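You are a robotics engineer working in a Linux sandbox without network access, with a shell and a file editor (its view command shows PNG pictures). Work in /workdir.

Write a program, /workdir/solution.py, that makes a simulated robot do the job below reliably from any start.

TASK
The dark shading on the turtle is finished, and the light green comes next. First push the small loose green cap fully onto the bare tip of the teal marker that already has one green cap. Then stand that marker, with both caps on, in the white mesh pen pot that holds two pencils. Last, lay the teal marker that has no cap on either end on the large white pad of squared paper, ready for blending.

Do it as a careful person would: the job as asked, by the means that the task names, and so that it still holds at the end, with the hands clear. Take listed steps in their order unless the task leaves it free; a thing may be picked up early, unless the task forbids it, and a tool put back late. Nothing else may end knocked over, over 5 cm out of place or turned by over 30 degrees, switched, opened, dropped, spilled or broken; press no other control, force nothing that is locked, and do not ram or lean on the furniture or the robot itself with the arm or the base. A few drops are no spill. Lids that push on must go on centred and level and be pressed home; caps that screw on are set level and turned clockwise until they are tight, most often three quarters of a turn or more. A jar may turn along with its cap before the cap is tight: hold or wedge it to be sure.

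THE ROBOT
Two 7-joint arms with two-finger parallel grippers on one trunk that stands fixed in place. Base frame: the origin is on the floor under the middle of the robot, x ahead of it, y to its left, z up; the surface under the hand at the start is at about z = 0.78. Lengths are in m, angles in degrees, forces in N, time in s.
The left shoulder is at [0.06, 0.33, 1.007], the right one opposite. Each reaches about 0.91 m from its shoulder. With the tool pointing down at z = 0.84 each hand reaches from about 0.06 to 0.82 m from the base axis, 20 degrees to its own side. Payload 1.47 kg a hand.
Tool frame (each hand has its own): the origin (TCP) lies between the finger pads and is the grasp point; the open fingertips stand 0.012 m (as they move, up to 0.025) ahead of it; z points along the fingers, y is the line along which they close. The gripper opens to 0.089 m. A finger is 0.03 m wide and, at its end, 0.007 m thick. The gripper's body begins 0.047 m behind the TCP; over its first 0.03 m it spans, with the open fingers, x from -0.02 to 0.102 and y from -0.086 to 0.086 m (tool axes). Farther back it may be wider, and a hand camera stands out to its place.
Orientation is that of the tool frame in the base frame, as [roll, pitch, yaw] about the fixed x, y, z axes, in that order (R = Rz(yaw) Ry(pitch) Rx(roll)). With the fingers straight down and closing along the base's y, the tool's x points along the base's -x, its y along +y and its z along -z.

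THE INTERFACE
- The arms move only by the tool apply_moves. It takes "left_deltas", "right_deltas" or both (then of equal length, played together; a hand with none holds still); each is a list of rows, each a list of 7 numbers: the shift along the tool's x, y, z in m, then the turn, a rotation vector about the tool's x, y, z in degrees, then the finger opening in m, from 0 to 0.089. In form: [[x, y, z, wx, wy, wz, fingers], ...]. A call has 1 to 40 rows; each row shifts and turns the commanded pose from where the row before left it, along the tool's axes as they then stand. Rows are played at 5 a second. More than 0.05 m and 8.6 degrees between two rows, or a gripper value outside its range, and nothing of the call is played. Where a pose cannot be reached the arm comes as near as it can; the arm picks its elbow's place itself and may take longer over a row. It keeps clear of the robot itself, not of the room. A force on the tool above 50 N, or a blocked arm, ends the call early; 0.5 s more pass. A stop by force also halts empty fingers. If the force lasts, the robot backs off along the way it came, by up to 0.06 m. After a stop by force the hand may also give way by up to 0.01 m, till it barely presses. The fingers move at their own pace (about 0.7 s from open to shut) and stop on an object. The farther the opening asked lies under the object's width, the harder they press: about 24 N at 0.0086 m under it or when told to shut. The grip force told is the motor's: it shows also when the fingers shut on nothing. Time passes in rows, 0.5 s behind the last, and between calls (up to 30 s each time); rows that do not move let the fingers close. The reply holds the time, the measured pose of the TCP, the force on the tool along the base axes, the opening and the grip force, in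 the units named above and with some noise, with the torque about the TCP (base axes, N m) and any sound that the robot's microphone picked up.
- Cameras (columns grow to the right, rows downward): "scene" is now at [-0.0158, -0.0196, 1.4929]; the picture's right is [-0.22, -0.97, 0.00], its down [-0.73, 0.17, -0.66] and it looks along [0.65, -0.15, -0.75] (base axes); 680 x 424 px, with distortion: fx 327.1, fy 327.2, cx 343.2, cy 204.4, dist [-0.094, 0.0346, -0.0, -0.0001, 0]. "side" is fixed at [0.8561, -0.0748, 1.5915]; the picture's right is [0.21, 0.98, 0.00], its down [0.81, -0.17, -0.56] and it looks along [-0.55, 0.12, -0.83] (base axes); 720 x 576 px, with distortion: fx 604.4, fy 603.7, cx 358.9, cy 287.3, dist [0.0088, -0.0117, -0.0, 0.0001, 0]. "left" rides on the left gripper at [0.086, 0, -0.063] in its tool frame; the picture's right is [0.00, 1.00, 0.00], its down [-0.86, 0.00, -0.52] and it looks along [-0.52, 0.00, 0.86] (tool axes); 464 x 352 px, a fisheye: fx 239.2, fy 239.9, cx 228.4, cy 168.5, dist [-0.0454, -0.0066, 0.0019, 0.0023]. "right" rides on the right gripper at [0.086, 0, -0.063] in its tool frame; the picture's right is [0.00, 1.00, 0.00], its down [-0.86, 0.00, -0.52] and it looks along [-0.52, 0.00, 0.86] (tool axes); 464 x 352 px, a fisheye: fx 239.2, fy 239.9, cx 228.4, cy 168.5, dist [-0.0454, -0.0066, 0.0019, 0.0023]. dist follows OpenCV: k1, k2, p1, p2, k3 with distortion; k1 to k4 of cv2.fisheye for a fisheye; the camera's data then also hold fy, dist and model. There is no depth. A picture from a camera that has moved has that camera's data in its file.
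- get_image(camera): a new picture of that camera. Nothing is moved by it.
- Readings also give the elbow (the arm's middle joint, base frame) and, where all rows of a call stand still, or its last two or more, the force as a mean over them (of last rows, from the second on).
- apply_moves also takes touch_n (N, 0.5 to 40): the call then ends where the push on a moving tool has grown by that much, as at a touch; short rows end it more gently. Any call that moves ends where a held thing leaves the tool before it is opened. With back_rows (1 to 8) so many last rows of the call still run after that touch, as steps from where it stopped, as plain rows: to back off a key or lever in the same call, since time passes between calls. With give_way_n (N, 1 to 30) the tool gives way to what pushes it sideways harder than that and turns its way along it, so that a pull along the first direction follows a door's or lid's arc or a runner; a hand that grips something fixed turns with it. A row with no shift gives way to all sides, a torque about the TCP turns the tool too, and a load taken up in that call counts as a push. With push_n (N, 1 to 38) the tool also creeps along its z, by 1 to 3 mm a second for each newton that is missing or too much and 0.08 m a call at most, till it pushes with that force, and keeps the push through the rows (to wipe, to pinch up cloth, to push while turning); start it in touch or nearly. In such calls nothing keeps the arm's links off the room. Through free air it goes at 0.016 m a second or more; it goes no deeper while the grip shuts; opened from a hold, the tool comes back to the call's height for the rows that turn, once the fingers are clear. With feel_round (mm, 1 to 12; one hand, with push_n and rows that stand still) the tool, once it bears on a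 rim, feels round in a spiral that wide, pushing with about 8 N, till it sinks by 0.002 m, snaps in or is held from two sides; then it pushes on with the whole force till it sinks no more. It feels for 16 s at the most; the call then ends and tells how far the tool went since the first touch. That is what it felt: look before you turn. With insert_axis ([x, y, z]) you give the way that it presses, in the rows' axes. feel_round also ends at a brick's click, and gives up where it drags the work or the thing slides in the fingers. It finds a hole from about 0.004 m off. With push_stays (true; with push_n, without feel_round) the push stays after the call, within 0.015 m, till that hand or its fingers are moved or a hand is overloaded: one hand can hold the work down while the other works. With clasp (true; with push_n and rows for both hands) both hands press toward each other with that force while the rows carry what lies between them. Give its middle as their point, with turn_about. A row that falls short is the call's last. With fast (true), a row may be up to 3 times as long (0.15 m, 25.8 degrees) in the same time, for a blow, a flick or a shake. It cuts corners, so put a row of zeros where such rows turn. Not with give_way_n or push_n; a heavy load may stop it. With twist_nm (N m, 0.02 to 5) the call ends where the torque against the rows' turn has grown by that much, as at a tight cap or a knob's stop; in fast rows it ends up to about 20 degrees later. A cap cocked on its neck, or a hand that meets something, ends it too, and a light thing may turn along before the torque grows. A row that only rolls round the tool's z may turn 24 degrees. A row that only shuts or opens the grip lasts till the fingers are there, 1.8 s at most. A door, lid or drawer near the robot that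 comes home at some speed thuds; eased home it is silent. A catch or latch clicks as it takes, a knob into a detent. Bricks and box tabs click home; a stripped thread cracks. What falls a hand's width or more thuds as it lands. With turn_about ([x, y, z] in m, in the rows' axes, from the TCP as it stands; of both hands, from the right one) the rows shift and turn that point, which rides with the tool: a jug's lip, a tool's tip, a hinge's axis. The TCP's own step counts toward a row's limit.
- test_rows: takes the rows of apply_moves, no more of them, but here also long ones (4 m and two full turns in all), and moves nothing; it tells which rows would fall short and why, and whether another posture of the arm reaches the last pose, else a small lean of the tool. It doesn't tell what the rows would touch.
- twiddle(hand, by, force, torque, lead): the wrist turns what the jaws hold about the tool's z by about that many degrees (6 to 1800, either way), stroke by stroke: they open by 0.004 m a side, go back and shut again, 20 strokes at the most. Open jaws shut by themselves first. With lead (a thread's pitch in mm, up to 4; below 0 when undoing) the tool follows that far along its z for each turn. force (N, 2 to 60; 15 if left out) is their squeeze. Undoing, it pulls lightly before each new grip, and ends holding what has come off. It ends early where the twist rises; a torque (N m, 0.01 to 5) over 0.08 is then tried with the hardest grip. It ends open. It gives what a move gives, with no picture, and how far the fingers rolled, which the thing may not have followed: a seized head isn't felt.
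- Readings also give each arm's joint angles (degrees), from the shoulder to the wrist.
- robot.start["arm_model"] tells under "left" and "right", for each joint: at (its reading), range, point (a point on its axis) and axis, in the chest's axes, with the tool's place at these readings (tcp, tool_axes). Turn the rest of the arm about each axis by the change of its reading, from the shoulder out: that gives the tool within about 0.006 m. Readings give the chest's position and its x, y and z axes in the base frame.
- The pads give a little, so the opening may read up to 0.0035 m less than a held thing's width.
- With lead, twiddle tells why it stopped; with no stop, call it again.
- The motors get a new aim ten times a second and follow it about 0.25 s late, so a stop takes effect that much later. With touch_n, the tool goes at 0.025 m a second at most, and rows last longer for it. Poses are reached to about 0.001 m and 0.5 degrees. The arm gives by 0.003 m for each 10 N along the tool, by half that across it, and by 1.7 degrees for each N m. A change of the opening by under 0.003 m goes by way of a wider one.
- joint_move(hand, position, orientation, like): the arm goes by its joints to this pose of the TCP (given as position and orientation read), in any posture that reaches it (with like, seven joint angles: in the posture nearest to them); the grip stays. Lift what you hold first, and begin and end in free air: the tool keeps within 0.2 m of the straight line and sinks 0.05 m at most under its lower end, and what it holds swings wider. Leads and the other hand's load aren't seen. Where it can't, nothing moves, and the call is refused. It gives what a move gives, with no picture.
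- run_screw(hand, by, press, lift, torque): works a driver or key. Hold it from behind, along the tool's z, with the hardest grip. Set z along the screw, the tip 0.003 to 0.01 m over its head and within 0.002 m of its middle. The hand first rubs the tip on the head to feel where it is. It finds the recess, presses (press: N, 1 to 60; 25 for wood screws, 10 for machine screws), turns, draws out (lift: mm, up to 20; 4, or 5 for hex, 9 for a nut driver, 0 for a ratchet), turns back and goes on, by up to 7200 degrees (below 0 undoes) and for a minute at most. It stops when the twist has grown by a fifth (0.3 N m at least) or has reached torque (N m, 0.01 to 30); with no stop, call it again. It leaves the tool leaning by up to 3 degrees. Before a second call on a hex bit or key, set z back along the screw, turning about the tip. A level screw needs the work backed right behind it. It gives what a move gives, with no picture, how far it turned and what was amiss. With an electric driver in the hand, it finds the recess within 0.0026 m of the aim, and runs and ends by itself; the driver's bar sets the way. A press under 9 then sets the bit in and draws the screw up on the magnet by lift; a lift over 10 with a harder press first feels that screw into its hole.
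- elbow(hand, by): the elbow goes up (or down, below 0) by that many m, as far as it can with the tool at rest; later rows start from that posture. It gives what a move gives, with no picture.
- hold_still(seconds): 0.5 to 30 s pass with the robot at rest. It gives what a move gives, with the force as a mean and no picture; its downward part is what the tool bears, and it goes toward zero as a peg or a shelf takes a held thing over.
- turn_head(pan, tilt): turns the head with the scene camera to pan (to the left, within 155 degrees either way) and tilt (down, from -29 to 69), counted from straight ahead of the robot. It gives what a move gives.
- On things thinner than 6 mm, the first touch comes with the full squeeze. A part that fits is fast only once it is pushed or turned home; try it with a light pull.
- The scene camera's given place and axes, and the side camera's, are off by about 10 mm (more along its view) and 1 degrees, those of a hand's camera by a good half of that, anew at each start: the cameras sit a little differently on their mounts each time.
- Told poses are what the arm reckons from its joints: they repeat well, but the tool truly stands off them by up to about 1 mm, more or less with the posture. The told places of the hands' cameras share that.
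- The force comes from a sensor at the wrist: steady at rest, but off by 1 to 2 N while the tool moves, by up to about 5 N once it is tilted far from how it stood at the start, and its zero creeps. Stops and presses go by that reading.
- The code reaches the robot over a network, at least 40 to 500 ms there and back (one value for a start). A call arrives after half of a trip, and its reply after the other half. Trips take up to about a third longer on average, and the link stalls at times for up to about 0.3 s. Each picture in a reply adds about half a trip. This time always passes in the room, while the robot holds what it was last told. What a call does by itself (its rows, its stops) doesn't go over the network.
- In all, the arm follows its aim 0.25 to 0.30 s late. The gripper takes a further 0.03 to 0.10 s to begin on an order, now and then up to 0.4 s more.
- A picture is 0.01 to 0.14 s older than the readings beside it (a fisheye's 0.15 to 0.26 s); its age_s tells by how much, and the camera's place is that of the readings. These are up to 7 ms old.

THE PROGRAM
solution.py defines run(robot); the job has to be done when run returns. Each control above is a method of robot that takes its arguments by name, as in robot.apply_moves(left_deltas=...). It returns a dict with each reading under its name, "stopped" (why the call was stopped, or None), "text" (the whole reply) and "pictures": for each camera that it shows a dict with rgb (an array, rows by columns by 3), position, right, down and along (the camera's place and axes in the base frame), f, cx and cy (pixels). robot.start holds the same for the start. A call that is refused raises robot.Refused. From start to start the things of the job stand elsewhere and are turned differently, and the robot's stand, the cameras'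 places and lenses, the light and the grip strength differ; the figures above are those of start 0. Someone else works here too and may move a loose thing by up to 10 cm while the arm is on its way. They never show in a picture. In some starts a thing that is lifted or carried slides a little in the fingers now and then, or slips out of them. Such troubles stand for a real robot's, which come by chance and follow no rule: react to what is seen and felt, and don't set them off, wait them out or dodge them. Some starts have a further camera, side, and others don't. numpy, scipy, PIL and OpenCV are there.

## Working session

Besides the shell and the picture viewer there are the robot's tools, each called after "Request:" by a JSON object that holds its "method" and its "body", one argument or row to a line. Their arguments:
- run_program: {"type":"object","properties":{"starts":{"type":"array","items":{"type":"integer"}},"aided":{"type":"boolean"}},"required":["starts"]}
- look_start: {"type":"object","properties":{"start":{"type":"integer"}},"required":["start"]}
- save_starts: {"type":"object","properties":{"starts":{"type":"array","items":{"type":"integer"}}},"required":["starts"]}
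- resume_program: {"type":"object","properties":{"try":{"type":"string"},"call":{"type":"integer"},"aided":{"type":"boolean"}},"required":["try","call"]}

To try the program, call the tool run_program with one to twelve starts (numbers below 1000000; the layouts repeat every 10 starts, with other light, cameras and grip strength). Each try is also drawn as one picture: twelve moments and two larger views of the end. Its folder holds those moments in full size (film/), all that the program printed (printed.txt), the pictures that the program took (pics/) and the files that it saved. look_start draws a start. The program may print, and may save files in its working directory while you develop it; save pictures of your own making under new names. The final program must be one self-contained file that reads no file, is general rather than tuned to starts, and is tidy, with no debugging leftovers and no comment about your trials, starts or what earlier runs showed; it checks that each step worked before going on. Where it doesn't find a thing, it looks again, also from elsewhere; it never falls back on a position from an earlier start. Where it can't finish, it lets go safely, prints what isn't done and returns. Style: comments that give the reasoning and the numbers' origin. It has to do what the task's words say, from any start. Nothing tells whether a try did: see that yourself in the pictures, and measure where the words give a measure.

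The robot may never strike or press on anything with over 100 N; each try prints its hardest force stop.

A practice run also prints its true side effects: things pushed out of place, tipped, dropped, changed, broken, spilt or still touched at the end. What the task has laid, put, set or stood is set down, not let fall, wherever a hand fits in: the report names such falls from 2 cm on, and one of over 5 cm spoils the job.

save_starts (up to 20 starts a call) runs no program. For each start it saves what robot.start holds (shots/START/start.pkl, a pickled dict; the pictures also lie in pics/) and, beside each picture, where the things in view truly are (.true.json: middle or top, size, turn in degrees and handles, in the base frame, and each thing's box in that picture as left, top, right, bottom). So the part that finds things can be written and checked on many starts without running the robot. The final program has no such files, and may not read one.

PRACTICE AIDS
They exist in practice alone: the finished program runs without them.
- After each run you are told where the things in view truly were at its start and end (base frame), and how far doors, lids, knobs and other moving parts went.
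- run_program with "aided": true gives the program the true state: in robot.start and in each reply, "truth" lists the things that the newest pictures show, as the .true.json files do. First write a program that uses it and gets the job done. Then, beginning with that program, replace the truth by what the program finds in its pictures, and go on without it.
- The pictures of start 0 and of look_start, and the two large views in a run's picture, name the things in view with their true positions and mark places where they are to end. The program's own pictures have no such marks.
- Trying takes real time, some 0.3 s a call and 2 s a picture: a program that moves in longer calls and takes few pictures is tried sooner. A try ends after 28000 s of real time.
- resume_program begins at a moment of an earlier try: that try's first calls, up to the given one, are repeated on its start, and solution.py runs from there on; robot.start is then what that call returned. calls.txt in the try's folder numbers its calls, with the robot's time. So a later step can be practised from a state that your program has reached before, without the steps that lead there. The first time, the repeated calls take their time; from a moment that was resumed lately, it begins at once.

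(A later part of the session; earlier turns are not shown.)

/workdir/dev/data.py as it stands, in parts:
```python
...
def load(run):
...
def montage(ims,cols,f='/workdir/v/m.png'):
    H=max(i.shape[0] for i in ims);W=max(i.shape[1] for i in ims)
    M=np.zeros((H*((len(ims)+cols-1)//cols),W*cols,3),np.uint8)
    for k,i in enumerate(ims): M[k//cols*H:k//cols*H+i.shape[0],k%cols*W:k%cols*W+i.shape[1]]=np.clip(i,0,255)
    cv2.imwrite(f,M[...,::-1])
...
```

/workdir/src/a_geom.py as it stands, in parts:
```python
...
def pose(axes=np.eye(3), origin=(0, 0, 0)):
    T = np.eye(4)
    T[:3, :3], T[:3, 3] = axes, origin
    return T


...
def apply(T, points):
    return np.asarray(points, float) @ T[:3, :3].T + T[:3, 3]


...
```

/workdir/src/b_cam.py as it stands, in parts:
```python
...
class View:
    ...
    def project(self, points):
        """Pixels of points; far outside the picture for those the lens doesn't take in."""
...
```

View /workdir/v/m2.png

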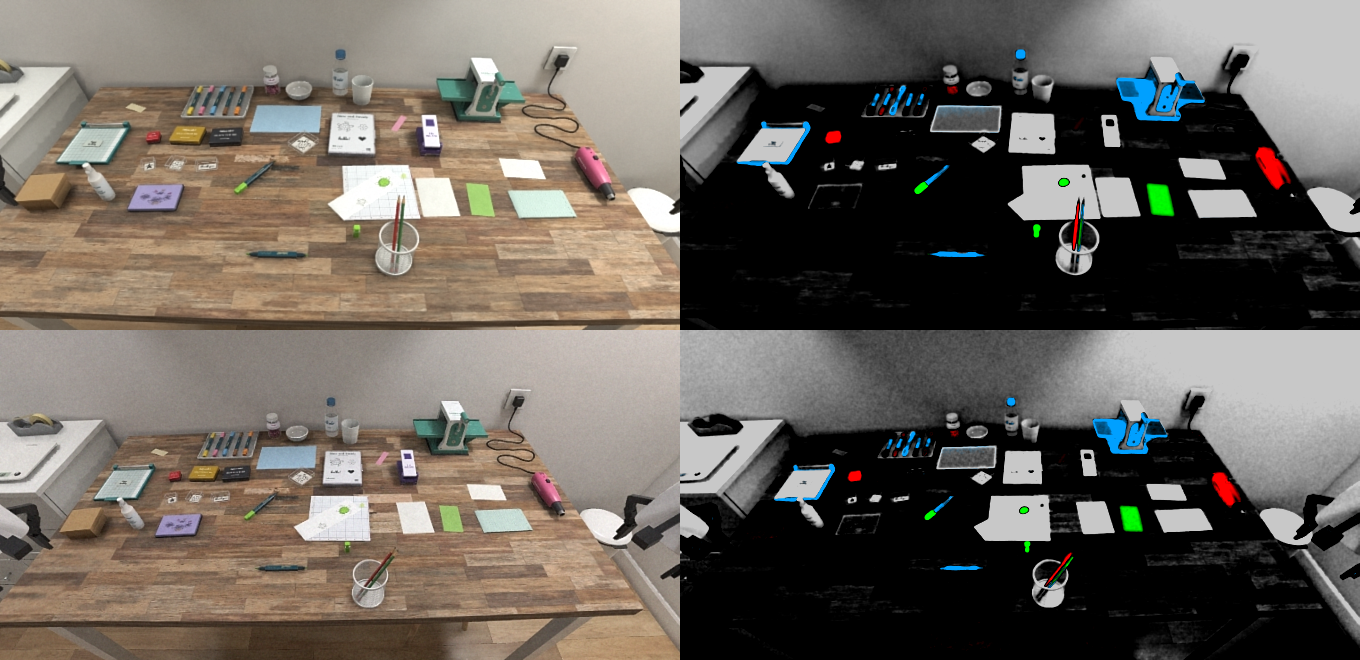

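View /workdir/v/m.png

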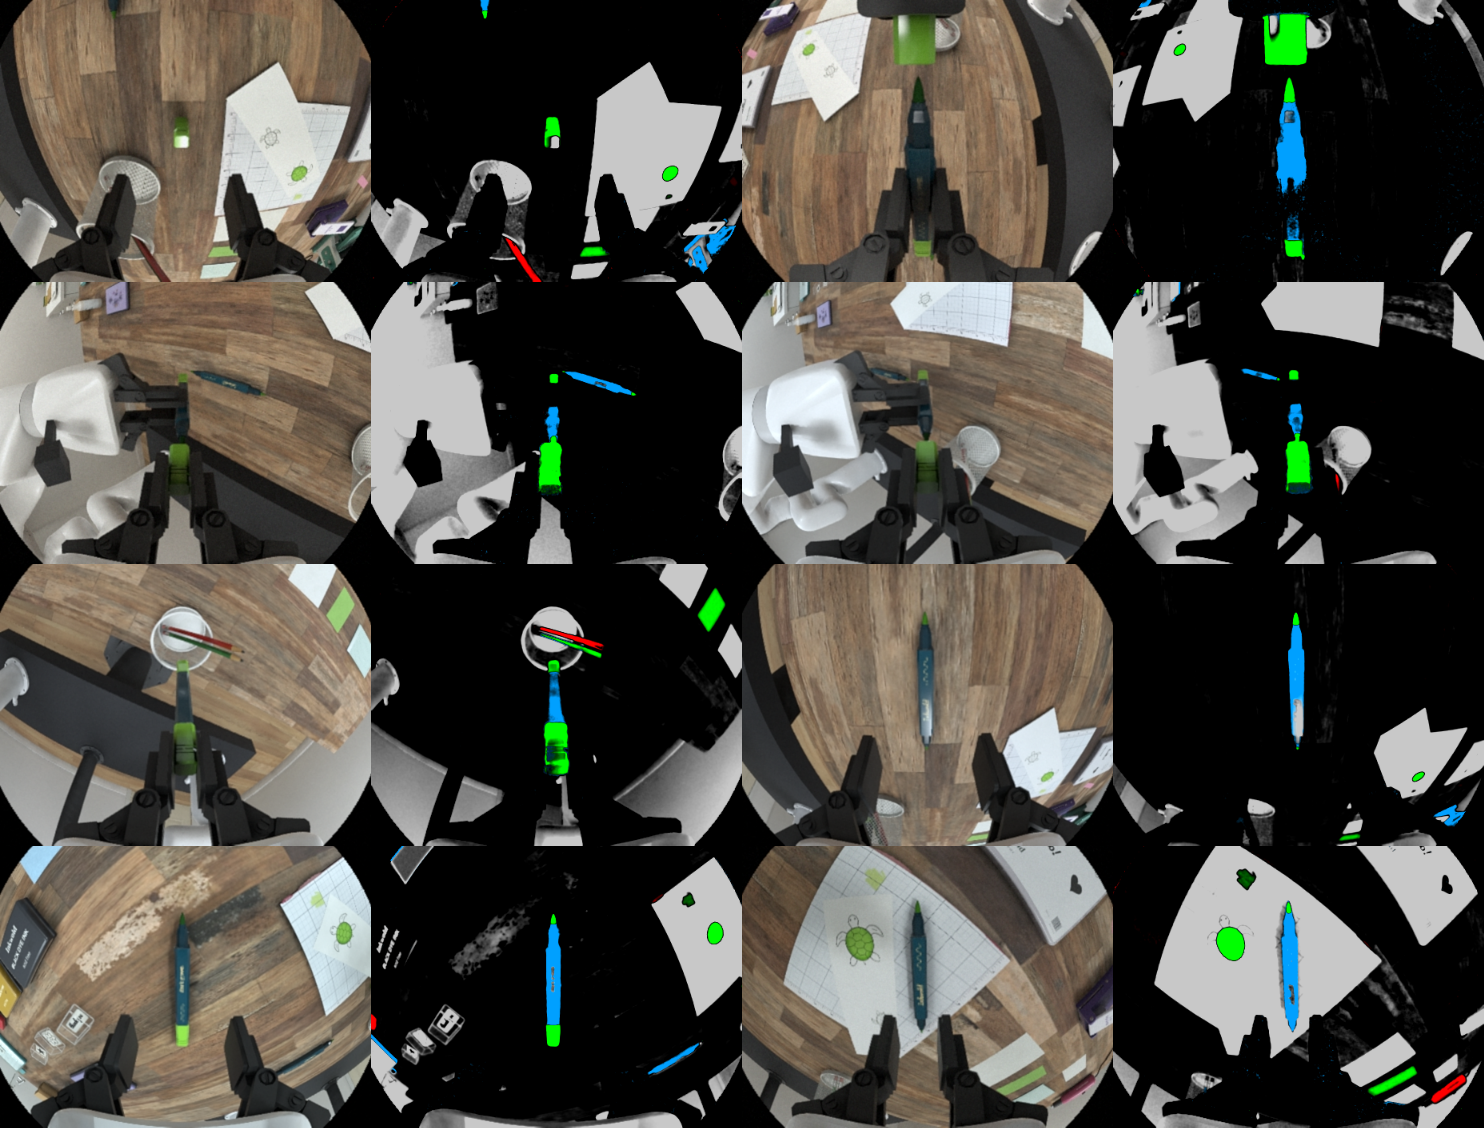

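```bash
cd /workdir/dev; cat > t7.py <<'E'
from data import *
ims=[]
S=load('011_start6')
for s in S:
    if s.cam in('left','right') and 'C' in s.true and 43<=s.i<=84:
        v=s.view; C=s.true['C']; p=v.project(apply(C,[0,0,0.0175])); d=np.linalg.norm(C[:3,3]-v.pose[:3,3])
        if p.min()<0: continue
        r=int(0.03/d*240); im=cv2.resize(cv2.getRectSubPix(v.rgb,(2*r,2*r),tuple(p)),(260,260),interpolation=cv2.INTER_CUBIC)
        m=(v.project(C[:3,3]-C[:3,2]*0.008)-p)*130/r+130; cv2.circle(im,tuple(m.astype(int)),3,(255,0,0),-1)
        cv2.putText(im,f'{s.i} {s.cam} {d:.2f}',(4,14),0,0.45,(255,255,0),1); ims.append(im)
montage(ims,5)
E
python t7.py
```

```text
(no output)
```

View /workdir/v/m.png

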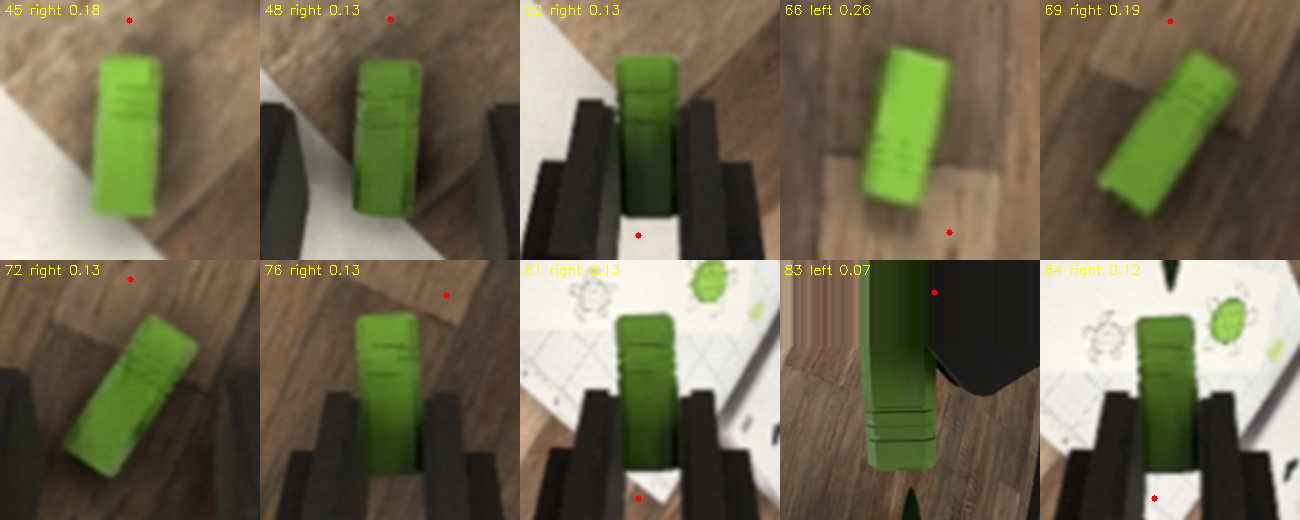

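```bash
cd /workdir && ls -la . src dev && cat src/a_geom.py src/b_cam.py src/c_things.py
```

```text
.:
total 88
drwxr-xr-x  9 agent agent  4096 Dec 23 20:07 .
drwxr-xr-x 22 root  root   4096 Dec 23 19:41 ..
drwxr-xr-x  2 agent agent  4096 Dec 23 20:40 dev
drwxr-xr-x  2 agent agent  4096 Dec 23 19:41 pics
drwxr-xr-x 22 agent agent  4096 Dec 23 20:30 runs
drwxr-xr-x 22 agent agent  4096 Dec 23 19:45 shots
-rw-r--r--  1 agent agent 52560 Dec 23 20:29 solution.py
drwxr-xr-x  2 agent agent  4096 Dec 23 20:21 src
drwxr-xr-x  3 agent agent  4096 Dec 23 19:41 start0
drwxr-xr-x  2 agent agent  4096 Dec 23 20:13 v

dev:
total 96
drwxr-xr-x 2 agent agent 4096 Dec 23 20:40 .
drwxr-xr-x 9 agent agent 4096 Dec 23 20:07 ..
-rw-r--r-- 1 agent agent 2198 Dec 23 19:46 base.py
-rwxr-xr-x 1 agent agent  143 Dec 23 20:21 build.sh
-rw-r--r-- 1 agent agent 3999 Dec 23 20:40 data.py
-rw-r--r-- 1 agent agent 1345 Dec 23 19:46 e1.py
-rw-r--r-- 1 agent agent 1607 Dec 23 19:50 e2.py
-rw-r--r-- 1 agent agent 1756 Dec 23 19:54 e3.py
-rw-r--r-- 1 agent agent 1187 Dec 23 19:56 e4.py
-rw-r--r-- 1 agent agent 2092 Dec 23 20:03 e5.py
-rw-r--r-- 1 agent agent 1747 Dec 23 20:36 inhand.py
-rw-r--r-- 1 agent agent  493 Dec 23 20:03 log.py
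-rw-r--r-- 1 agent agent  575 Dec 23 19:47 mont.py
-rw-r--r-- 1 agent agent  457 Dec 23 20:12 mounts0.pkl
-rw-r--r-- 1 agent agent  905 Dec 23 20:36 pics.py
-rw-r--r-- 1 agent agent  744 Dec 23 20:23 show.py
-rw-r--r-- 1 agent agent  970 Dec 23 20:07 t1.py
-rw-r--r-- 1 agent agent  766 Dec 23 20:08 t2.py
-rw-r--r-- 1 agent agent 1961 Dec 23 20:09 t3.py
-rw-r--r-- 1 agent agent 2373 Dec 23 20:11 t4.py
-rw-r--r-- 1 agent agent  592 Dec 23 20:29 t5.py
-rw-r--r-- 1 agent agent 2495 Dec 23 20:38 t6.py
-rw-r--r-- 1 agent agent  608 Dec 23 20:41 t7.py
-rw-r--r-- 1 agent agent 3989 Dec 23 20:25 truth.py

src:
total 68
drwxr-xr-x 2 agent agent  4096 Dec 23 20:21 .
drwxr-xr-x 9 agent agent  4096 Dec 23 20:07 ..
-rw-r--r-- 1 agent agent  6405 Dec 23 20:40 a_geom.py
-rw-r--r-- 1 agent agent  9577 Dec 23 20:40 b_cam.py
-rw-r--r-- 1 agent agent  2740 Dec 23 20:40 c_things.py
-rw-r--r-- 1 agent agent  9729 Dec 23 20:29 e_arm.py
-rw-r--r-- 1 agent agent 21343 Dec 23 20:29 f_job.py
import functools
import itertools

import cv2
import numpy as np
from scipy import ndimage
from scipy.spatial.distance import cdist
from scipy.spatial.transform import Rotation

# ---------------------------------------------------------------- geometry
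# Poses are 4 x 4 matrices in the base frame, lengths are in m.

EX, EY, EZ = np.eye(3)


def unit(v):
    v = np.asarray(v, float)
    return v / (np.linalg.norm(v, axis=-1, keepdims=True) + 1e-12)


def pose(axes=np.eye(3), origin=(0, 0, 0)):
    T = np.eye(4)
    T[:3, :3], T[:3, 3] = axes, origin
    return T


def shift(v):
    return pose(origin=v)


def turn(axis, degrees):
    return pose(Rotation.from_rotvec(unit(axis) * np.radians(degrees)).as_matrix())


def frame(origin, z, y):
    """The pose at origin with this z axis and with its y axis as near to y as can be."""
    z = unit(z)
    y = unit(y - z * np.dot(y, z))
    return pose(np.column_stack([np.cross(y, z), y, z]), origin)


def nudge(v):
    """The pose made of a shift v[:3] and a rotation vector v[3:6] (radians)."""
    return pose(cv2.Rodrigues(np.asarray(v[3:6], float))[0], v[:3])


def inverse(T):
    return pose(T[:3, :3].T, -T[:3, :3].T @ T[:3, 3])


def apply(T, points):
    return np.asarray(points, float) @ T[:3, :3].T + T[:3, 3]


def heading(degrees):
    """Level unit vectors, counted from the base's x toward its y."""
    a = np.radians(degrees)
    return np.stack([np.cos(a), np.sin(a), np.zeros_like(a)], -1)


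def difference(A, B):
    """How far pose B is from pose A: (m, degrees)."""
    D = inverse(A) @ B
    return np.linalg.norm(D[:3, 3]), np.degrees(Rotation.from_matrix(D[:3, :3]).magnitude())


def downward(position, yaw, lean=(0, 0)):
    """A tool pose with the fingers down and the camera looking toward the heading yaw.
    lean (degrees) swings the fingers toward the base's x and y."""
    R = Rotation.from_rotvec([lean[1], -lean[0], 0], degrees=True) * Rotation.from_euler("xyz", [180, 0, 180 + yaw], degrees=True)
    return pose(R.as_matrix(), position)


def to_segment(points, a, b):
    """Distances of points from the straight piece a-b."""
    s = np.clip((points - a) @ (b - a) / np.dot(b - a, b - a), 0, 1)
    return np.linalg.norm(points - a - s[..., None] * (b - a), axis=-1)


def robust_fit(residuals, x, spread, tolerance, steps=4):
    """Gauss-Newton fit of x, which is expected at 0 within spread. The residuals come in units of
    their noise; those well beyond tolerance are mismatches and count little."""
    for _ in range(steps):
        r = residuals(x)
        J = np.column_stack([(residuals(x + 0.01 * d) - r) / 0.01 for d in np.diag(spread)])
        weight = 1 / (1 + (r / tolerance) ** 2)
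        x = x - spread * np.linalg.solve(J.T * weight @ J + np.eye(len(x)), J.T @ (weight * r) + x / spread)
    return x


# ---------------------------------------------------------------- arm kinematics

class Chain:
    """The joints of one arm, from robot.start["arm_model"]; works on many postures at once."""

    def __init__(self, model, chest):
        self.zero = np.radians(model["at"])
        self.limits = np.array(model["range"])
        self.points = apply(chest, model["point"])
        self.axes = unit(model["axis"]) @ chest[:3, :3].T
        self.tool = chest @ pose(Rotation.from_matrix(np.transpose(model["tool_axes"])).as_matrix(), model["tcp"])

    def forward(self, q):
        """Tool poses, joint places and joint axes for postures q (n x 7, radians)."""
        R, t = np.tile(np.eye(3), (len(q), 1, 1)), np.zeros((len(q), 3))
        points, axes = [], []
        for i in range(7):
            points.append(R @ self.points[i] + t)
            axes.append(R @ self.axes[i])
            R = R @ Rotation.from_rotvec((q[:, i:i + 1] - self.zero[i]) * self.axes[i]).as_matrix()
            t = points[-1] - R @ self.points[i]
        T = np.tile(np.eye(4), (len(q), 1, 1))
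        T[:, :3, :3], T[:, :3, 3] = R @ self.tool[:3, :3], R @ self.tool[:3, 3] + t
        return T, np.stack(points, 1), np.stack(axes, 1)

    def solve(self, goals, start):
        """Postures for tool poses, and a strain for each: about 0 if easy, infinite if out of reach.
        The arm has a joint to spare and moves its joints as little as it can, so the posture
        nearest to start is the one it will take. Postures are in degrees."""
        goals, start = np.array(goals), np.radians(start)
        q = np.tile(start, (len(goals), 1))
        # A first guess: swing the shoulder toward the goal and leave the rest of the turn to the last joint.
        out, now = goals[:, :2, 3] - self.points[0, :2], self.forward(q[:1])[0][0, :2, 3] - self.points[0, :2]
        q[:, 0] += self.axes[0, 2] * (np.arctan2(out[:, 1], out[:, 0]) - np.arctan2(now[1], now[0]))
        T, _, axes = self.forward(q)
        D = T[:, :3, :3].transpose(0, 2, 1) @ goals[:, :3, :3]
        q[:, 6] += np.sum(axes[:, 6] * T[:, :3, 2], 1) * np.arctan2(D[:, 1, 0] - D[:, 0, 1], D[:, 0, 0] + D[:, 1, 1])
        lever, pull = 0.2, 0.003 ** 2  # weigh a turn against a shift, and staying near start against both
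        for _ in range(22):
            q[:, 6] = (q[:, 6] + np.pi) % (2 * np.pi) - np.pi
            T, points, axes = self.forward(q)
            spin = Rotation.from_matrix(goals[:, :3, :3] @ T[:, :3, :3].transpose(0, 2, 1)).as_rotvec()
            miss = np.hstack([goals[:, :3, 3] - T[:, :3, 3], lever * spin])
            Jt = np.concatenate([np.cross(axes, T[:, None, :3, 3] - points), lever * axes], 2)
            damping = 3 * pull + 0.3 * np.sum(miss ** 2, 1)
            q = q + np.linalg.solve(Jt @ Jt.transpose(0, 2, 1) + damping[:, None, None] * np.eye(7),
                                    Jt @ miss[..., None] + pull * (start - q)[..., None])[..., 0]
        q = np.degrees(q)
        # Degrees to spare before a joint's end, or before the straight wrist, where joints 5 and 7 whirl.
        spare = np.minimum(np.minimum(q - self.limits[:, 0], self.limits[:, 1] - q).min(1), np.abs(q[:, 5]))
        # Shoulder to wrist is 0.649 m with the arm straight; it moves badly over the last few cm.
        stretch = np.linalg.norm(points[:, 4] - points[:, 0], axis=1)
        strain = 3 * np.maximum(0, 1 - spare / 35) ** 2 + (np.maximum(0, stretch - 0.58) / 0.05) ** 2
        strain[(np.linalg.norm(miss, axis=1) > 0.002) | (spare < 4) | (stretch > 0.638)] = np.inf
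        return q, strain


# ---------------------------------------------------------------- cameras

TEAL, GREEN, WHITE, RED = range(4)


def ramp(value, none, full):
    return np.clip((value - none) / (full - none), 0, 1)


def log_colour(rgb):
    """log(R / G), log(B / G) and log G: light and shade change only the last. 6 tames the grain of black."""
    r, g, b = np.moveaxis(np.log(rgb + 6), -1, 0)
    return np.stack([r - g, b - g, g], -1)


def wood_tint(views, table):
    """The middling colour of the work area, which is the wood's as this camera renders it."""
    points = Chart((0.3, -0.45), (0.7, 0.45), table, 0.005).points
    return np.median(np.vstack([log_colour(view.sample(points)[view.shows(points)]) for view in views]), 0)


class View:
    """One picture with its camera. mount is what calibration found to add to the told pose,
    tint is the wood's colour in this camera."""

    def __init__(self, picture, mount=np.eye(4), tint=None):
        self.rgb, self.tint = np.asarray(picture["rgb"], np.float32), tint
        axes = np.column_stack([picture["right"], picture["down"], picture["along"]])
        self.told = pose(Rotation.from_matrix(axes).as_matrix(), picture["position"])
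        self.pose = self.told @ mount
        self.focal = np.array([picture["f"], picture.get("fy", picture["f"])])
        self.centre = np.array([picture["cx"], picture["cy"]])
        self.dist = np.concatenate([picture.get("dist", []), np.zeros(5)])
        self.fisheye = picture.get("model") == "fisheye"

    def colours(self):
        """How surely each pixel is TEAL, GREEN, WHITE and RED, from 0 to 1. With white paper at (0, 0),
        (log R/G, log B/G) measures (0.18, -0.19) for the wood, (-0.1 to -0.8, 0.1) for a barrel,
        (-0.3, -1) for a cap and (1, -0.1) for the red pencil."""
        u, v, light = np.moveaxis(log_colour(cv2.GaussianBlur(self.rgb, (0, 0), 0.6)) - self.tint, -1, 0)
        # The exposure changes from picture to picture, so brightness is counted from the wood in this one.
        light = light - np.median(np.append(light[np.hypot(u, v) < 0.08], 0))
        u, v = u + 0.18, v - 0.19
        teal = ramp(u, -0.02, -0.18) * ramp(v, -0.32, -0.18) * ramp(light, 0.35, 0.05) * ramp(light, -2.2, -1.8)
        green = ramp(v, -0.25, -0.55) * ramp(u, 0.02, -0.12)
        white = ramp(light + v, -0.15, 0.35) * ramp(np.hypot(u, v), 0.24, 0.12)
        return np.float32(np.stack([teal, green, white, ramp(u, 0.3, 0.6) * ramp(v, -0.45, -0.3)], -1))

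    def _stretch(self, angle):
        k = self.dist
        return angle * (1 + k[0] * angle ** 2 + k[1] * angle ** 4 + k[2] * angle ** 6 + k[3] * angle ** 8)

    def project(self, points):
        """Pixels of points; far outside the picture for those the lens doesn't take in."""
        P = (np.asarray(points) - self.pose[:3, 3]) @ self.pose[:3, :3]
        radius = np.linalg.norm(P[..., :2], axis=-1, keepdims=True) + 1e-12
        angle = np.arctan2(radius, P[..., 2:])
        if self.fisheye:
            flat = P[..., :2] / radius * self._stretch(angle)
        else:
            k1, k2, p1, p2, k3 = self.dist[:5]
            x, y = np.moveaxis(P[..., :2] / np.maximum(P[..., 2:], 1e-3), -1, 0)
            r2 = x * x + y * y
            gain = 1 + r2 * (k1 + r2 * (k2 + r2 * k3))
            flat = np.stack([x * gain + 2 * p1 * x * y + p2 * (r2 + 2 * x * x),
                             y * gain + p1 * (r2 + 2 * y * y) + 2 * p2 * x * y], -1)
        # The fisheyes' image circle ends a little over 1 rad from the axis.
        return np.where(angle < 1.02, flat * self.focal + self.centre, -1e3)

    def rays(self, pixels):
        """Directions of a fisheye's pixels in the camera's own axes."""
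        flat = (pixels - self.centre) / self.focal
        radius = np.linalg.norm(flat, axis=-1, keepdims=True) + 1e-12
        angles = np.linspace(0, 1.4, 700)
        angle = np.interp(radius, self._stretch(angles), angles)
        return np.concatenate([flat / radius * np.sin(angle), np.cos(angle)], -1)

    def shows(self, points):
        """Which points lie in the picture and, for a hand's camera, not behind its own gripper."""
        pixels = self.project(points)
        inside = np.all((pixels > 2) & (pixels < np.array(self.rgb.shape[1::-1]) - 3), -1)
        return inside & (pixels[..., 1] < self.centre[1] + 0.12 * self.focal[1]) if self.fisheye else inside

    def sample(self, points, image=None):
        """The picture's colours (or another image's values) where these points appear."""
        return pick(self.rgb if image is None else image, self.project(points))


def pick(image, pixels):
    """Bilinear values of an image at pixels (... x 2); 0 outside."""
    grid = np.asarray(pixels, np.float32)
    flat = grid.reshape(-1, 2)
    padded = np.resize(flat, (-(-len(flat) // 512), 512, 2))  # cv2.remap limits each side's length
    values = cv2.remap(image, padded, None, cv2.INTER_LINEAR)
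    return values.reshape((-1,) + image.shape[2:])[:len(flat)].reshape(grid.shape[:-1] + image.shape[2:])


class Chart:
    """A level grid of points (rows along x, columns along y) on which pictures are laid flat."""

    def __init__(self, low, high, z, step):
        self.low, self.step, self.z = np.asarray(low, float), step, z
        count = np.round((np.asarray(high) - self.low) / step).astype(int) + 1
        self.points = self.place(np.moveaxis(np.indices(count), 0, -1))

    def place(self, cells):
        xy = self.low + np.asarray(cells) * self.step
        return np.concatenate([xy, np.full(xy.shape[:-1] + (1,), self.z)], -1)


def match_grain(a, b, table, reach):
    """Rays of two views that meet the same bit of wood grain, found by correlating patches of
    both pictures laid flat on the table; reach is the largest shift looked for, in chart cells."""
    middle = (a.pose[:2, 3] + b.pose[:2, 3]) / 2
    chart = Chart(middle - 0.3, middle + 0.3, table, 0.0012)
    flat = []
    for view in (a, b):
        grey = np.log(view.sample(chart.points).mean(-1) + 20)
        flat.append(cv2.GaussianBlur(grey, (0, 0), 0.9) - cv2.GaussianBlur(grey, (0, 0), 5))
    half = 16
    rim = half + reach
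    both = ndimage.minimum_filter(a.shows(chart.points) & b.shows(chart.points), 2 * half + 5)
    here, there = [], []
    for i, j in itertools.product(range(rim, len(both) - rim, 14), repeat=2):
        if not both[i, j]:
            continue
        score = cv2.matchTemplate(flat[1][i - rim:i + rim + 1, j - rim:j + rim + 1],
                                  flat[0][i - half:i + half + 1, j - half:j + half + 1], cv2.TM_CCOEFF_NORMED)
        u, v = np.unravel_index(score.argmax(), score.shape)
        if score[u, v] < 0.65 or min(u, v) == 0 or max(u, v) == 2 * reach:
            continue
        s = score[u - 1:u + 2, v - 1:v + 2]
        twist = (s[2, 2] - s[2, 0] - s[0, 2] + s[0, 0]) / 4
        bend = np.array([[s[2, 1] - 2 * s[1, 1] + s[0, 1], twist], [twist, s[1, 2] - 2 * s[1, 1] + s[1, 0]]])
        if np.linalg.eigvalsh(bend).max() > -0.03:  # a patch with one straight edge slides along it
            continue
        here.append([i, j])
        there.append([i + u - reach, j + v - reach] - np.linalg.solve(bend, [s[2, 1] - s[0, 1], s[1, 2] - s[1, 0]]) / 2)
    return [unit(apply(inverse(view.pose), chart.place(np.reshape(cells, (-1, 2))))) for view, cells in ((a, here), (b, there))]


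def calibrate(groups, table):
    """Finds how each hand camera truly sits, and the table's height, from groups of views of the
    table (one group a camera): only the right values make the grain of all views coincide.
    Gives the mounts, the height and for each camera the number of patches that agree."""
    views = [(k, view) for k, group in enumerate(groups) for view in group]
    # The unknowns and their told errors: each mount (6 mm, 0.6 degrees), each view's arm pose
    # (under 1 mm) and last the table's height.
    spread = np.array([0.006, 0.006, 0.006, 0.01, 0.01, 0.01] * len(groups)
                      + [0.0004, 0.0004, 0.0004, 0.001, 0.001, 0.001] * len(views) + [0.003])
    x = np.zeros(len(spread))

    def poses(x):
        parts = [nudge(v) for v in x[:-1].reshape(-1, 6)]
        return [view.told @ parts[k] @ parts[len(groups) + i] for i, (k, view) in enumerate(views)]

    def misses(x):
        """Where the two rays of each match meet the table apart, in pixels (of about 1/240 rad)."""
        found, Ts = [], poses(x)
        for pair, rays in matches:
            ends, heights = [], [Ts[i][2, 3] - table - x[-1] for i in pair]
            for i, ray, height in zip(pair, rays, heights):
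                d = ray @ Ts[i][:3, :3].T
                ends.append(Ts[i][:2, 3] - d[:, :2] * height / d[:, 2:])
            found.append((ends[0] - ends[1]) / np.mean(heights) * 240)
        return found

    pairs = [(i, j) for i, j in itertools.combinations(range(len(views)), 2) if views[i][0] == views[j][0]]
    for reach, noises in ((28, (10, 3, 1)), (6, (1, 0.5)), (3, (0.5,))):
        matches = [((i, j), match_grain(views[i][1], views[j][1], table + x[-1], reach)) for i, j in pairs]
        for noise in noises:
            x = robust_fit(lambda v: np.concatenate(misses(v)).ravel() / noise, x, spread, 1, 3)
        for (_, view), T in zip(views, poses(x)):
            view.pose = T
    agreed = np.zeros(len(groups), int)
    for ((i, _), _), miss in zip(matches, misses(x)):
        agreed[views[i][0]] += np.sum(np.linalg.norm(miss, axis=1) < 0.8)
    return [nudge(v) for v in x[:6 * len(groups)].reshape(-1, 6)], table + x[-1], agreed


# ---------------------------------------------------------------- the things
# Sizes were measured in calibrated close-up pictures. A marker's z axis points to its brush tip
# from the shoulder of its barrel. A cap's points from its mouth to its closed end, so a cap that
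# is fully on has the same pose as its marker.

HALF = 0.0066  # barrel and caps are rounded squares, twice this across
CAP_LENGTH, BARREL_LENGTH, TIP_LENGTH = 0.035, 0.089, 0.029
POT_RADIUS, POT_HEIGHT, POT_FLOOR = 0.039, 0.097, 0.004
PENCIL_LENGTH, PENCIL_RADIUS = 0.172, 0.004
PAD_SIDE, PAD_HEIGHT = 0.188, 0.004
CARD_LENGTH, CARD_WIDTH = 0.208, 0.066

# Parts of a pen-like thing: (from z, to z, half width there, half width here, colour).
CAP_PARTS = [(0, CAP_LENGTH, HALF, HALF, GREEN)]
BARREL = [(-BARREL_LENGTH, 0, HALF, HALF, TEAL)]
BRUSH_END = [(0, 0.012, 0.0047, 0.0047, TEAL), (0.012, 0.019, 0.0047, 0.0027, TEAL), (0.019, TIP_LENGTH, 0.0027, 0.0006, GREEN)]
FINE_END = [(-0.115, -0.108, 0.001, 0.0025, GREEN), (-0.108, -0.103, 0.0025, 0.0047, TEAL), (-0.103, -BARREL_LENGTH, 0.0047, 0.0047, TEAL)]
FINE_CAP = [(-BARREL_LENGTH - CAP_LENGTH, -BARREL_LENGTH, HALF, HALF, GREEN)]


class Pen:
    """A marker or a cap. pose is None while its place isn't known."""

    def __init__(self, name, parts):
        self.name, self.parts, self.pose = name, parts, None

    @property
    def ends(self):
        return self.parts[0][0], self.parts[-1][1]

    def own_balls(self):
        """Rows of x, y, z, radius that fill it, in its own axes."""
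        low, high = self.ends
        z = np.linspace(low + HALF, high - HALF, int((high - low) / 0.012) + 1)
        return np.column_stack([0 * z, 0 * z, z, 0 * z + HALF])

    def balls(self):
        return move_balls(self.pose, self.own_balls())


class Pot:
    """The pen pot: its pose is on the table under its middle, its pencils are pairs of end points in its axes."""
    name = "the pen pot"

    def __init__(self):
        self.pose, self.pencils = None, []

    def balls(self):
        ring = heading(np.arange(0, 360, 12)) * POT_RADIUS
        wall = np.concatenate([ring + EZ * z for z in POT_HEIGHT * np.array([1, 0.7, 0.4, 0.1])])
        parts = [np.insert(wall, 3, 0.002, 1)]
        parts += [np.insert(np.linspace(*ends, 22), 3, PENCIL_RADIUS, 1) for ends in self.pencils]
        return move_balls(self.pose, np.concatenate(parts))


class Pad:
    """The pad: its pose is at the middle of its top, card is the pose of the turtle card in its axes."""
    name = "the pad"

    def __init__(self):
        self.pose, self.card = None, None

    def balls(self):
        return np.zeros((0, 4))


def move_balls(T, balls):
    return np.column_stack([apply(T, balls[:, :3]), balls[:, 3]])
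```

```bash
cd /workdir && cat src/e_arm.py
```

```text
# ---------------------------------------------------------------- hands and their moves

OPEN = 0.089
FINGERTIP = 0.0255  # how far the ends of nearly shut fingers stand ahead of the TCP
EASY_POSTURE = [45, -15, -30, 110, -5, 70, -100]  # elbow up and a little outward, as the arms mostly start
ROW_SHIFT, ROW_TURN = 0.035, 8  # brisk, yet under the limits of a row


class Mishap(Exception):
    """A step went wrong in a way that a fresh look and another go may mend."""


def line(start, goal, step=ROW_SHIFT):
    """Poses one row apart from start (left out) to goal."""
    far, angle = difference(start, goal)
    count = int(max(far / step, angle / ROW_TURN)) + 1
    spin = Rotation.from_matrix(start[:3, :3].T @ goal[:3, :3]).as_rotvec()
    return [shift((goal - start)[:3, 3] * s) @ start @ nudge([0, 0, 0, *spin * s]) for s in np.arange(1, count + 1) / count]


def gripper_balls(opening):
    """Rows of x, y, z, radius that cover a gripper, its camera and its wrist, in the tool's axes."""
    balls = [(0.09, 0, -0.075, 0.033), (0.06, 0, -0.105, 0.025), (0, 0, -0.18, 0.05), (0, 0, -0.24, 0.055)]
    for side in (1, -1):
        y = side * opening / 2
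        balls += [(x, y + side * 0.004, z, 0.0045) for x in (-0.011, 0, 0.011) for z in (0.021, 0.011, 0)]
        balls += [(0, y + side * 0.008, -0.014, 0.016), (0, y + side * 0.02, -0.034, 0.018),
                  (0, y * 0.7 + side * 0.032, -0.058, 0.02), (0, side * 0.022, -0.098, 0.042), (0, side * 0.015, -0.135, 0.045)]
    return np.array(balls)


class Hand:
    def __init__(self, name, start):
        self.name, self.side = name, 1 if name == "left" else -1
        self.chain = Chain(start["arm_model"][name], pose(np.transpose(start["chest axes"]), start["chest position"]))
        self.opening = OPEN  # as last asked for
        self.mount = np.eye(4)
        self.load, self.hold = None, None  # the thing held, and its pose in the tool's axes
        # Beside the head camera's view of the table, above everything on it, and with the wrist mid-range.
        self.rest = downward([0.30, self.side * 0.58, 1.05], self.side * 70)
        self.read(start)

    def read(self, reply):
        angles = Rotation.from_euler("xyz", reply[self.name + "_orientation"], degrees=True)
        self.pose = pose(angles.as_matrix(), reply[self.name + "_position"])
        self.joints = np.array(reply[self.name + "_joint angles"])
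        self.width = reply[self.name + "_gripper_width"]
        self.force = np.array(reply.get(self.name + "_mean force", reply[self.name + "_ft_force"]))
        if self.load:
            self.load.pose = self.pose @ self.hold

    def own_balls(self):
        if not self.load:
            return gripper_balls(self.opening)
        return np.vstack([gripper_balls(2 * HALF), move_balls(self.hold, self.load.own_balls())])

    def strain(self, poses):
        return self.chain.solve(poses, self.joints)[1]


def gaps(poses, own, others):
    """For each pose, the least gap between the balls carried along at it and the other balls."""
    found = np.full(len(poses), np.inf)
    if len(others):
        for i, T in enumerate(poses):
            found[i] = (cdist(apply(T, own[:, :3]), others[:, :3]) - own[:, 3:] - others[:, 3]).min()
    return found


def lowest(poses, own):
    """For each pose, the height of the lowest point of the balls carried along at it."""
    poses = np.asarray(poses)
    return (poses[:, 2, :3] @ own[:, :3].T - own[:, 3]).min(1) + poses[:, 2, 3]


class Rig:
    """The robot: keeps its readings, moves its hands round the known things, takes pictures."""

    def __init__(self, robot, things):
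        self.robot, self.things = robot, things
        self.hands = [Hand(name, robot.start) for name in ("left", "right")]
        self.table = 0.78  # as told; calibration measures it
        self.heard = ""

    def other(self, hand):
        return self.hands[1 - self.hands.index(hand)]

    def call(self, control, **arguments):
        try:
            reply = getattr(self.robot, control)(**arguments)
        except self.robot.Refused as refusal:
            raise Mishap(f"{control} was refused: {refusal}")
        self.heard += str(reply.get("heard", ""))
        for hand in self.hands:
            hand.read(reply)
        # Fingers that were told to shut come together when what they held is gone.
        lost = [hand for hand in self.hands if hand.load and hand.width < HALF]
        names = " and ".join(hand.load.name for hand in lost)
        for hand in lost:
            hand.load.pose, hand.load = None, None
        if lost:
            raise Mishap(f"{names} slipped out of the fingers")
        return reply

    def look(self, hand):
        return View(self.robot.get_image(camera=hand.name)["pictures"][hand.name], hand.mount)

    def play(self, paths, step=ROW_SHIFT, **options):
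        """Takes hands through lists of poses, together. Tells whether that was stopped on the way."""
        rows = {}
        for hand, path in paths.items():
            poses = [hand.pose]
            for goal in path:
                poses += line(poses[-1], goal, step) if not np.allclose(poses[-1], goal) else []
            moves = [inverse(A) @ B for A, B in zip(poses, poses[1:])]
            rows[hand] = [[*D[:3, 3], *Rotation.from_matrix(D[:3, :3]).as_rotvec(degrees=True)] for D in moves]
        # Two still rows outlast the arm's lag and a picture's age, and give a steady force.
        count = max(map(len, rows.values())) + 2
        for first in range(0, count, 40):
            deltas = {hand.name + "_deltas": [[*map(float, row), hand.opening] for row in (own + [[0] * 6] * count)[first:min(first + 40, count)]]
                      for hand, own in rows.items()}
            if self.call("apply_moves", **deltas, **options)["stopped"]:
                return True
        return False

    def move(self, paths, **options):
        """The same through free air, where each hand has to arrive."""
        stopped = self.play(paths, **options)
        for hand, path in paths.items():
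            far, angle = difference(hand.pose, path[-1])
            if stopped or far > 0.005 or angle > 3:
                raise Mishap(f"the {hand.name} hand didn't get where it should")

    def feel(self, hand, goal, force):
        """Creeps toward goal; tells whether the hand met something. Rows of 2 mm keep that gentle."""
        return self.play({hand: [goal]}, step=0.002, touch_n=force)

    def set_fingers(self, hand, opening):
        hand.opening = opening
        self.call("apply_moves", **{hand.name + "_deltas": [[0] * 6 + [opening]] * 3})

    def obstacles(self, *but):
        """The balls of the things that stand or lie on the table."""
        held = [hand.load for hand in self.hands]
        return np.vstack([np.zeros((0, 4))] + [thing.balls() for thing in self.things if thing.pose is not None and thing not in held and thing not in but])

    def route(self, hand, goal):
        """A path to goal, and how far it keeps from the things and from the other hand."""
        other, own = self.other(hand), hand.own_balls()
        others = np.vstack([self.obstacles(), move_balls(other.pose, other.own_balls())])

        def room(poses):
            # Flat clutter (stamps, boxes) is under 0.025 high; it isn't looked for but passed over.
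            return np.minimum(gaps(poses, own, others), lowest(poses, own) - self.table - 0.025).min()

        # The tool's attitude follows the joints on their way, so that the wrist never winds past its end.
        joints = hand.chain.solve([goal], hand.joints)[0][0]
        count = int(max(np.abs(joints - hand.joints).max() / 7, difference(hand.pose, goal)[0] / 0.03)) + 2
        swing = hand.chain.forward(np.radians(np.linspace(hand.joints, joints, count)))[0]
        # A load goes as low as it safely can, so it hasn't far to fall; an empty hand that goes far stays high.
        heights = self.table + np.arange(0.24 if not hand.load and difference(hand.pose, goal)[0] > 0.15 else 0, 0.37, 0.04)
        tops = []
        for T in (hand.pose, goal):
            above = T[2, 3] + np.arange(0, 0.4, 0.02)
            tops.append(above[np.isfinite(hand.strain([shift(EZ * (z - T[2, 3] + 0.02)) @ T for z in above]))].max(initial=0))
        wanted, options = min(0.025, room([hand.pose, goal]) - 0.002), []
        for height in heights:
            A, B = [shift(EZ * max(0, min(height, top) - T[2, 3])) @ T for T, top in zip((hand.pose, goal), tops)]
            across = [pose(T[:3, :3], at) for T, at in zip(swing, np.linspace(A[:3, 3], B[:3, 3], count))]
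            path = line(hand.pose, A) + across[1:-1] + [B] + line(B, goal)
            options.append((min(room(path) - wanted, 0), -height, path))
        short, _, path = max(options, key=lambda option: option[:2])
        return path, min(gaps(path, own, move_balls(other.pose, other.own_balls()))), short

    def go(self, hand, goal):
        """Takes a hand to goal, after taking the other out of the way if need be."""
        path, beside, short = self.route(hand, goal)
        other = self.other(hand)
        if beside < 0.02:
            self.withdraw(other)
            path, beside, short = self.route(hand, goal)
        if short < -0.015:
            raise Mishap(f"there is no clear way for the {hand.name} hand")
        self.move({hand: path})

    def withdraw(self, hand):
        """Takes a hand to its side; with a load it stays low and over the table."""
        goal = downward([0.42, hand.side * 0.42, self.table + 0.2], hand.side * 90) if hand.load else hand.rest
        path = self.route(hand, goal)[0]
        hand.opening = hand.opening if hand.load else OPEN
        self.move({hand: path})
```

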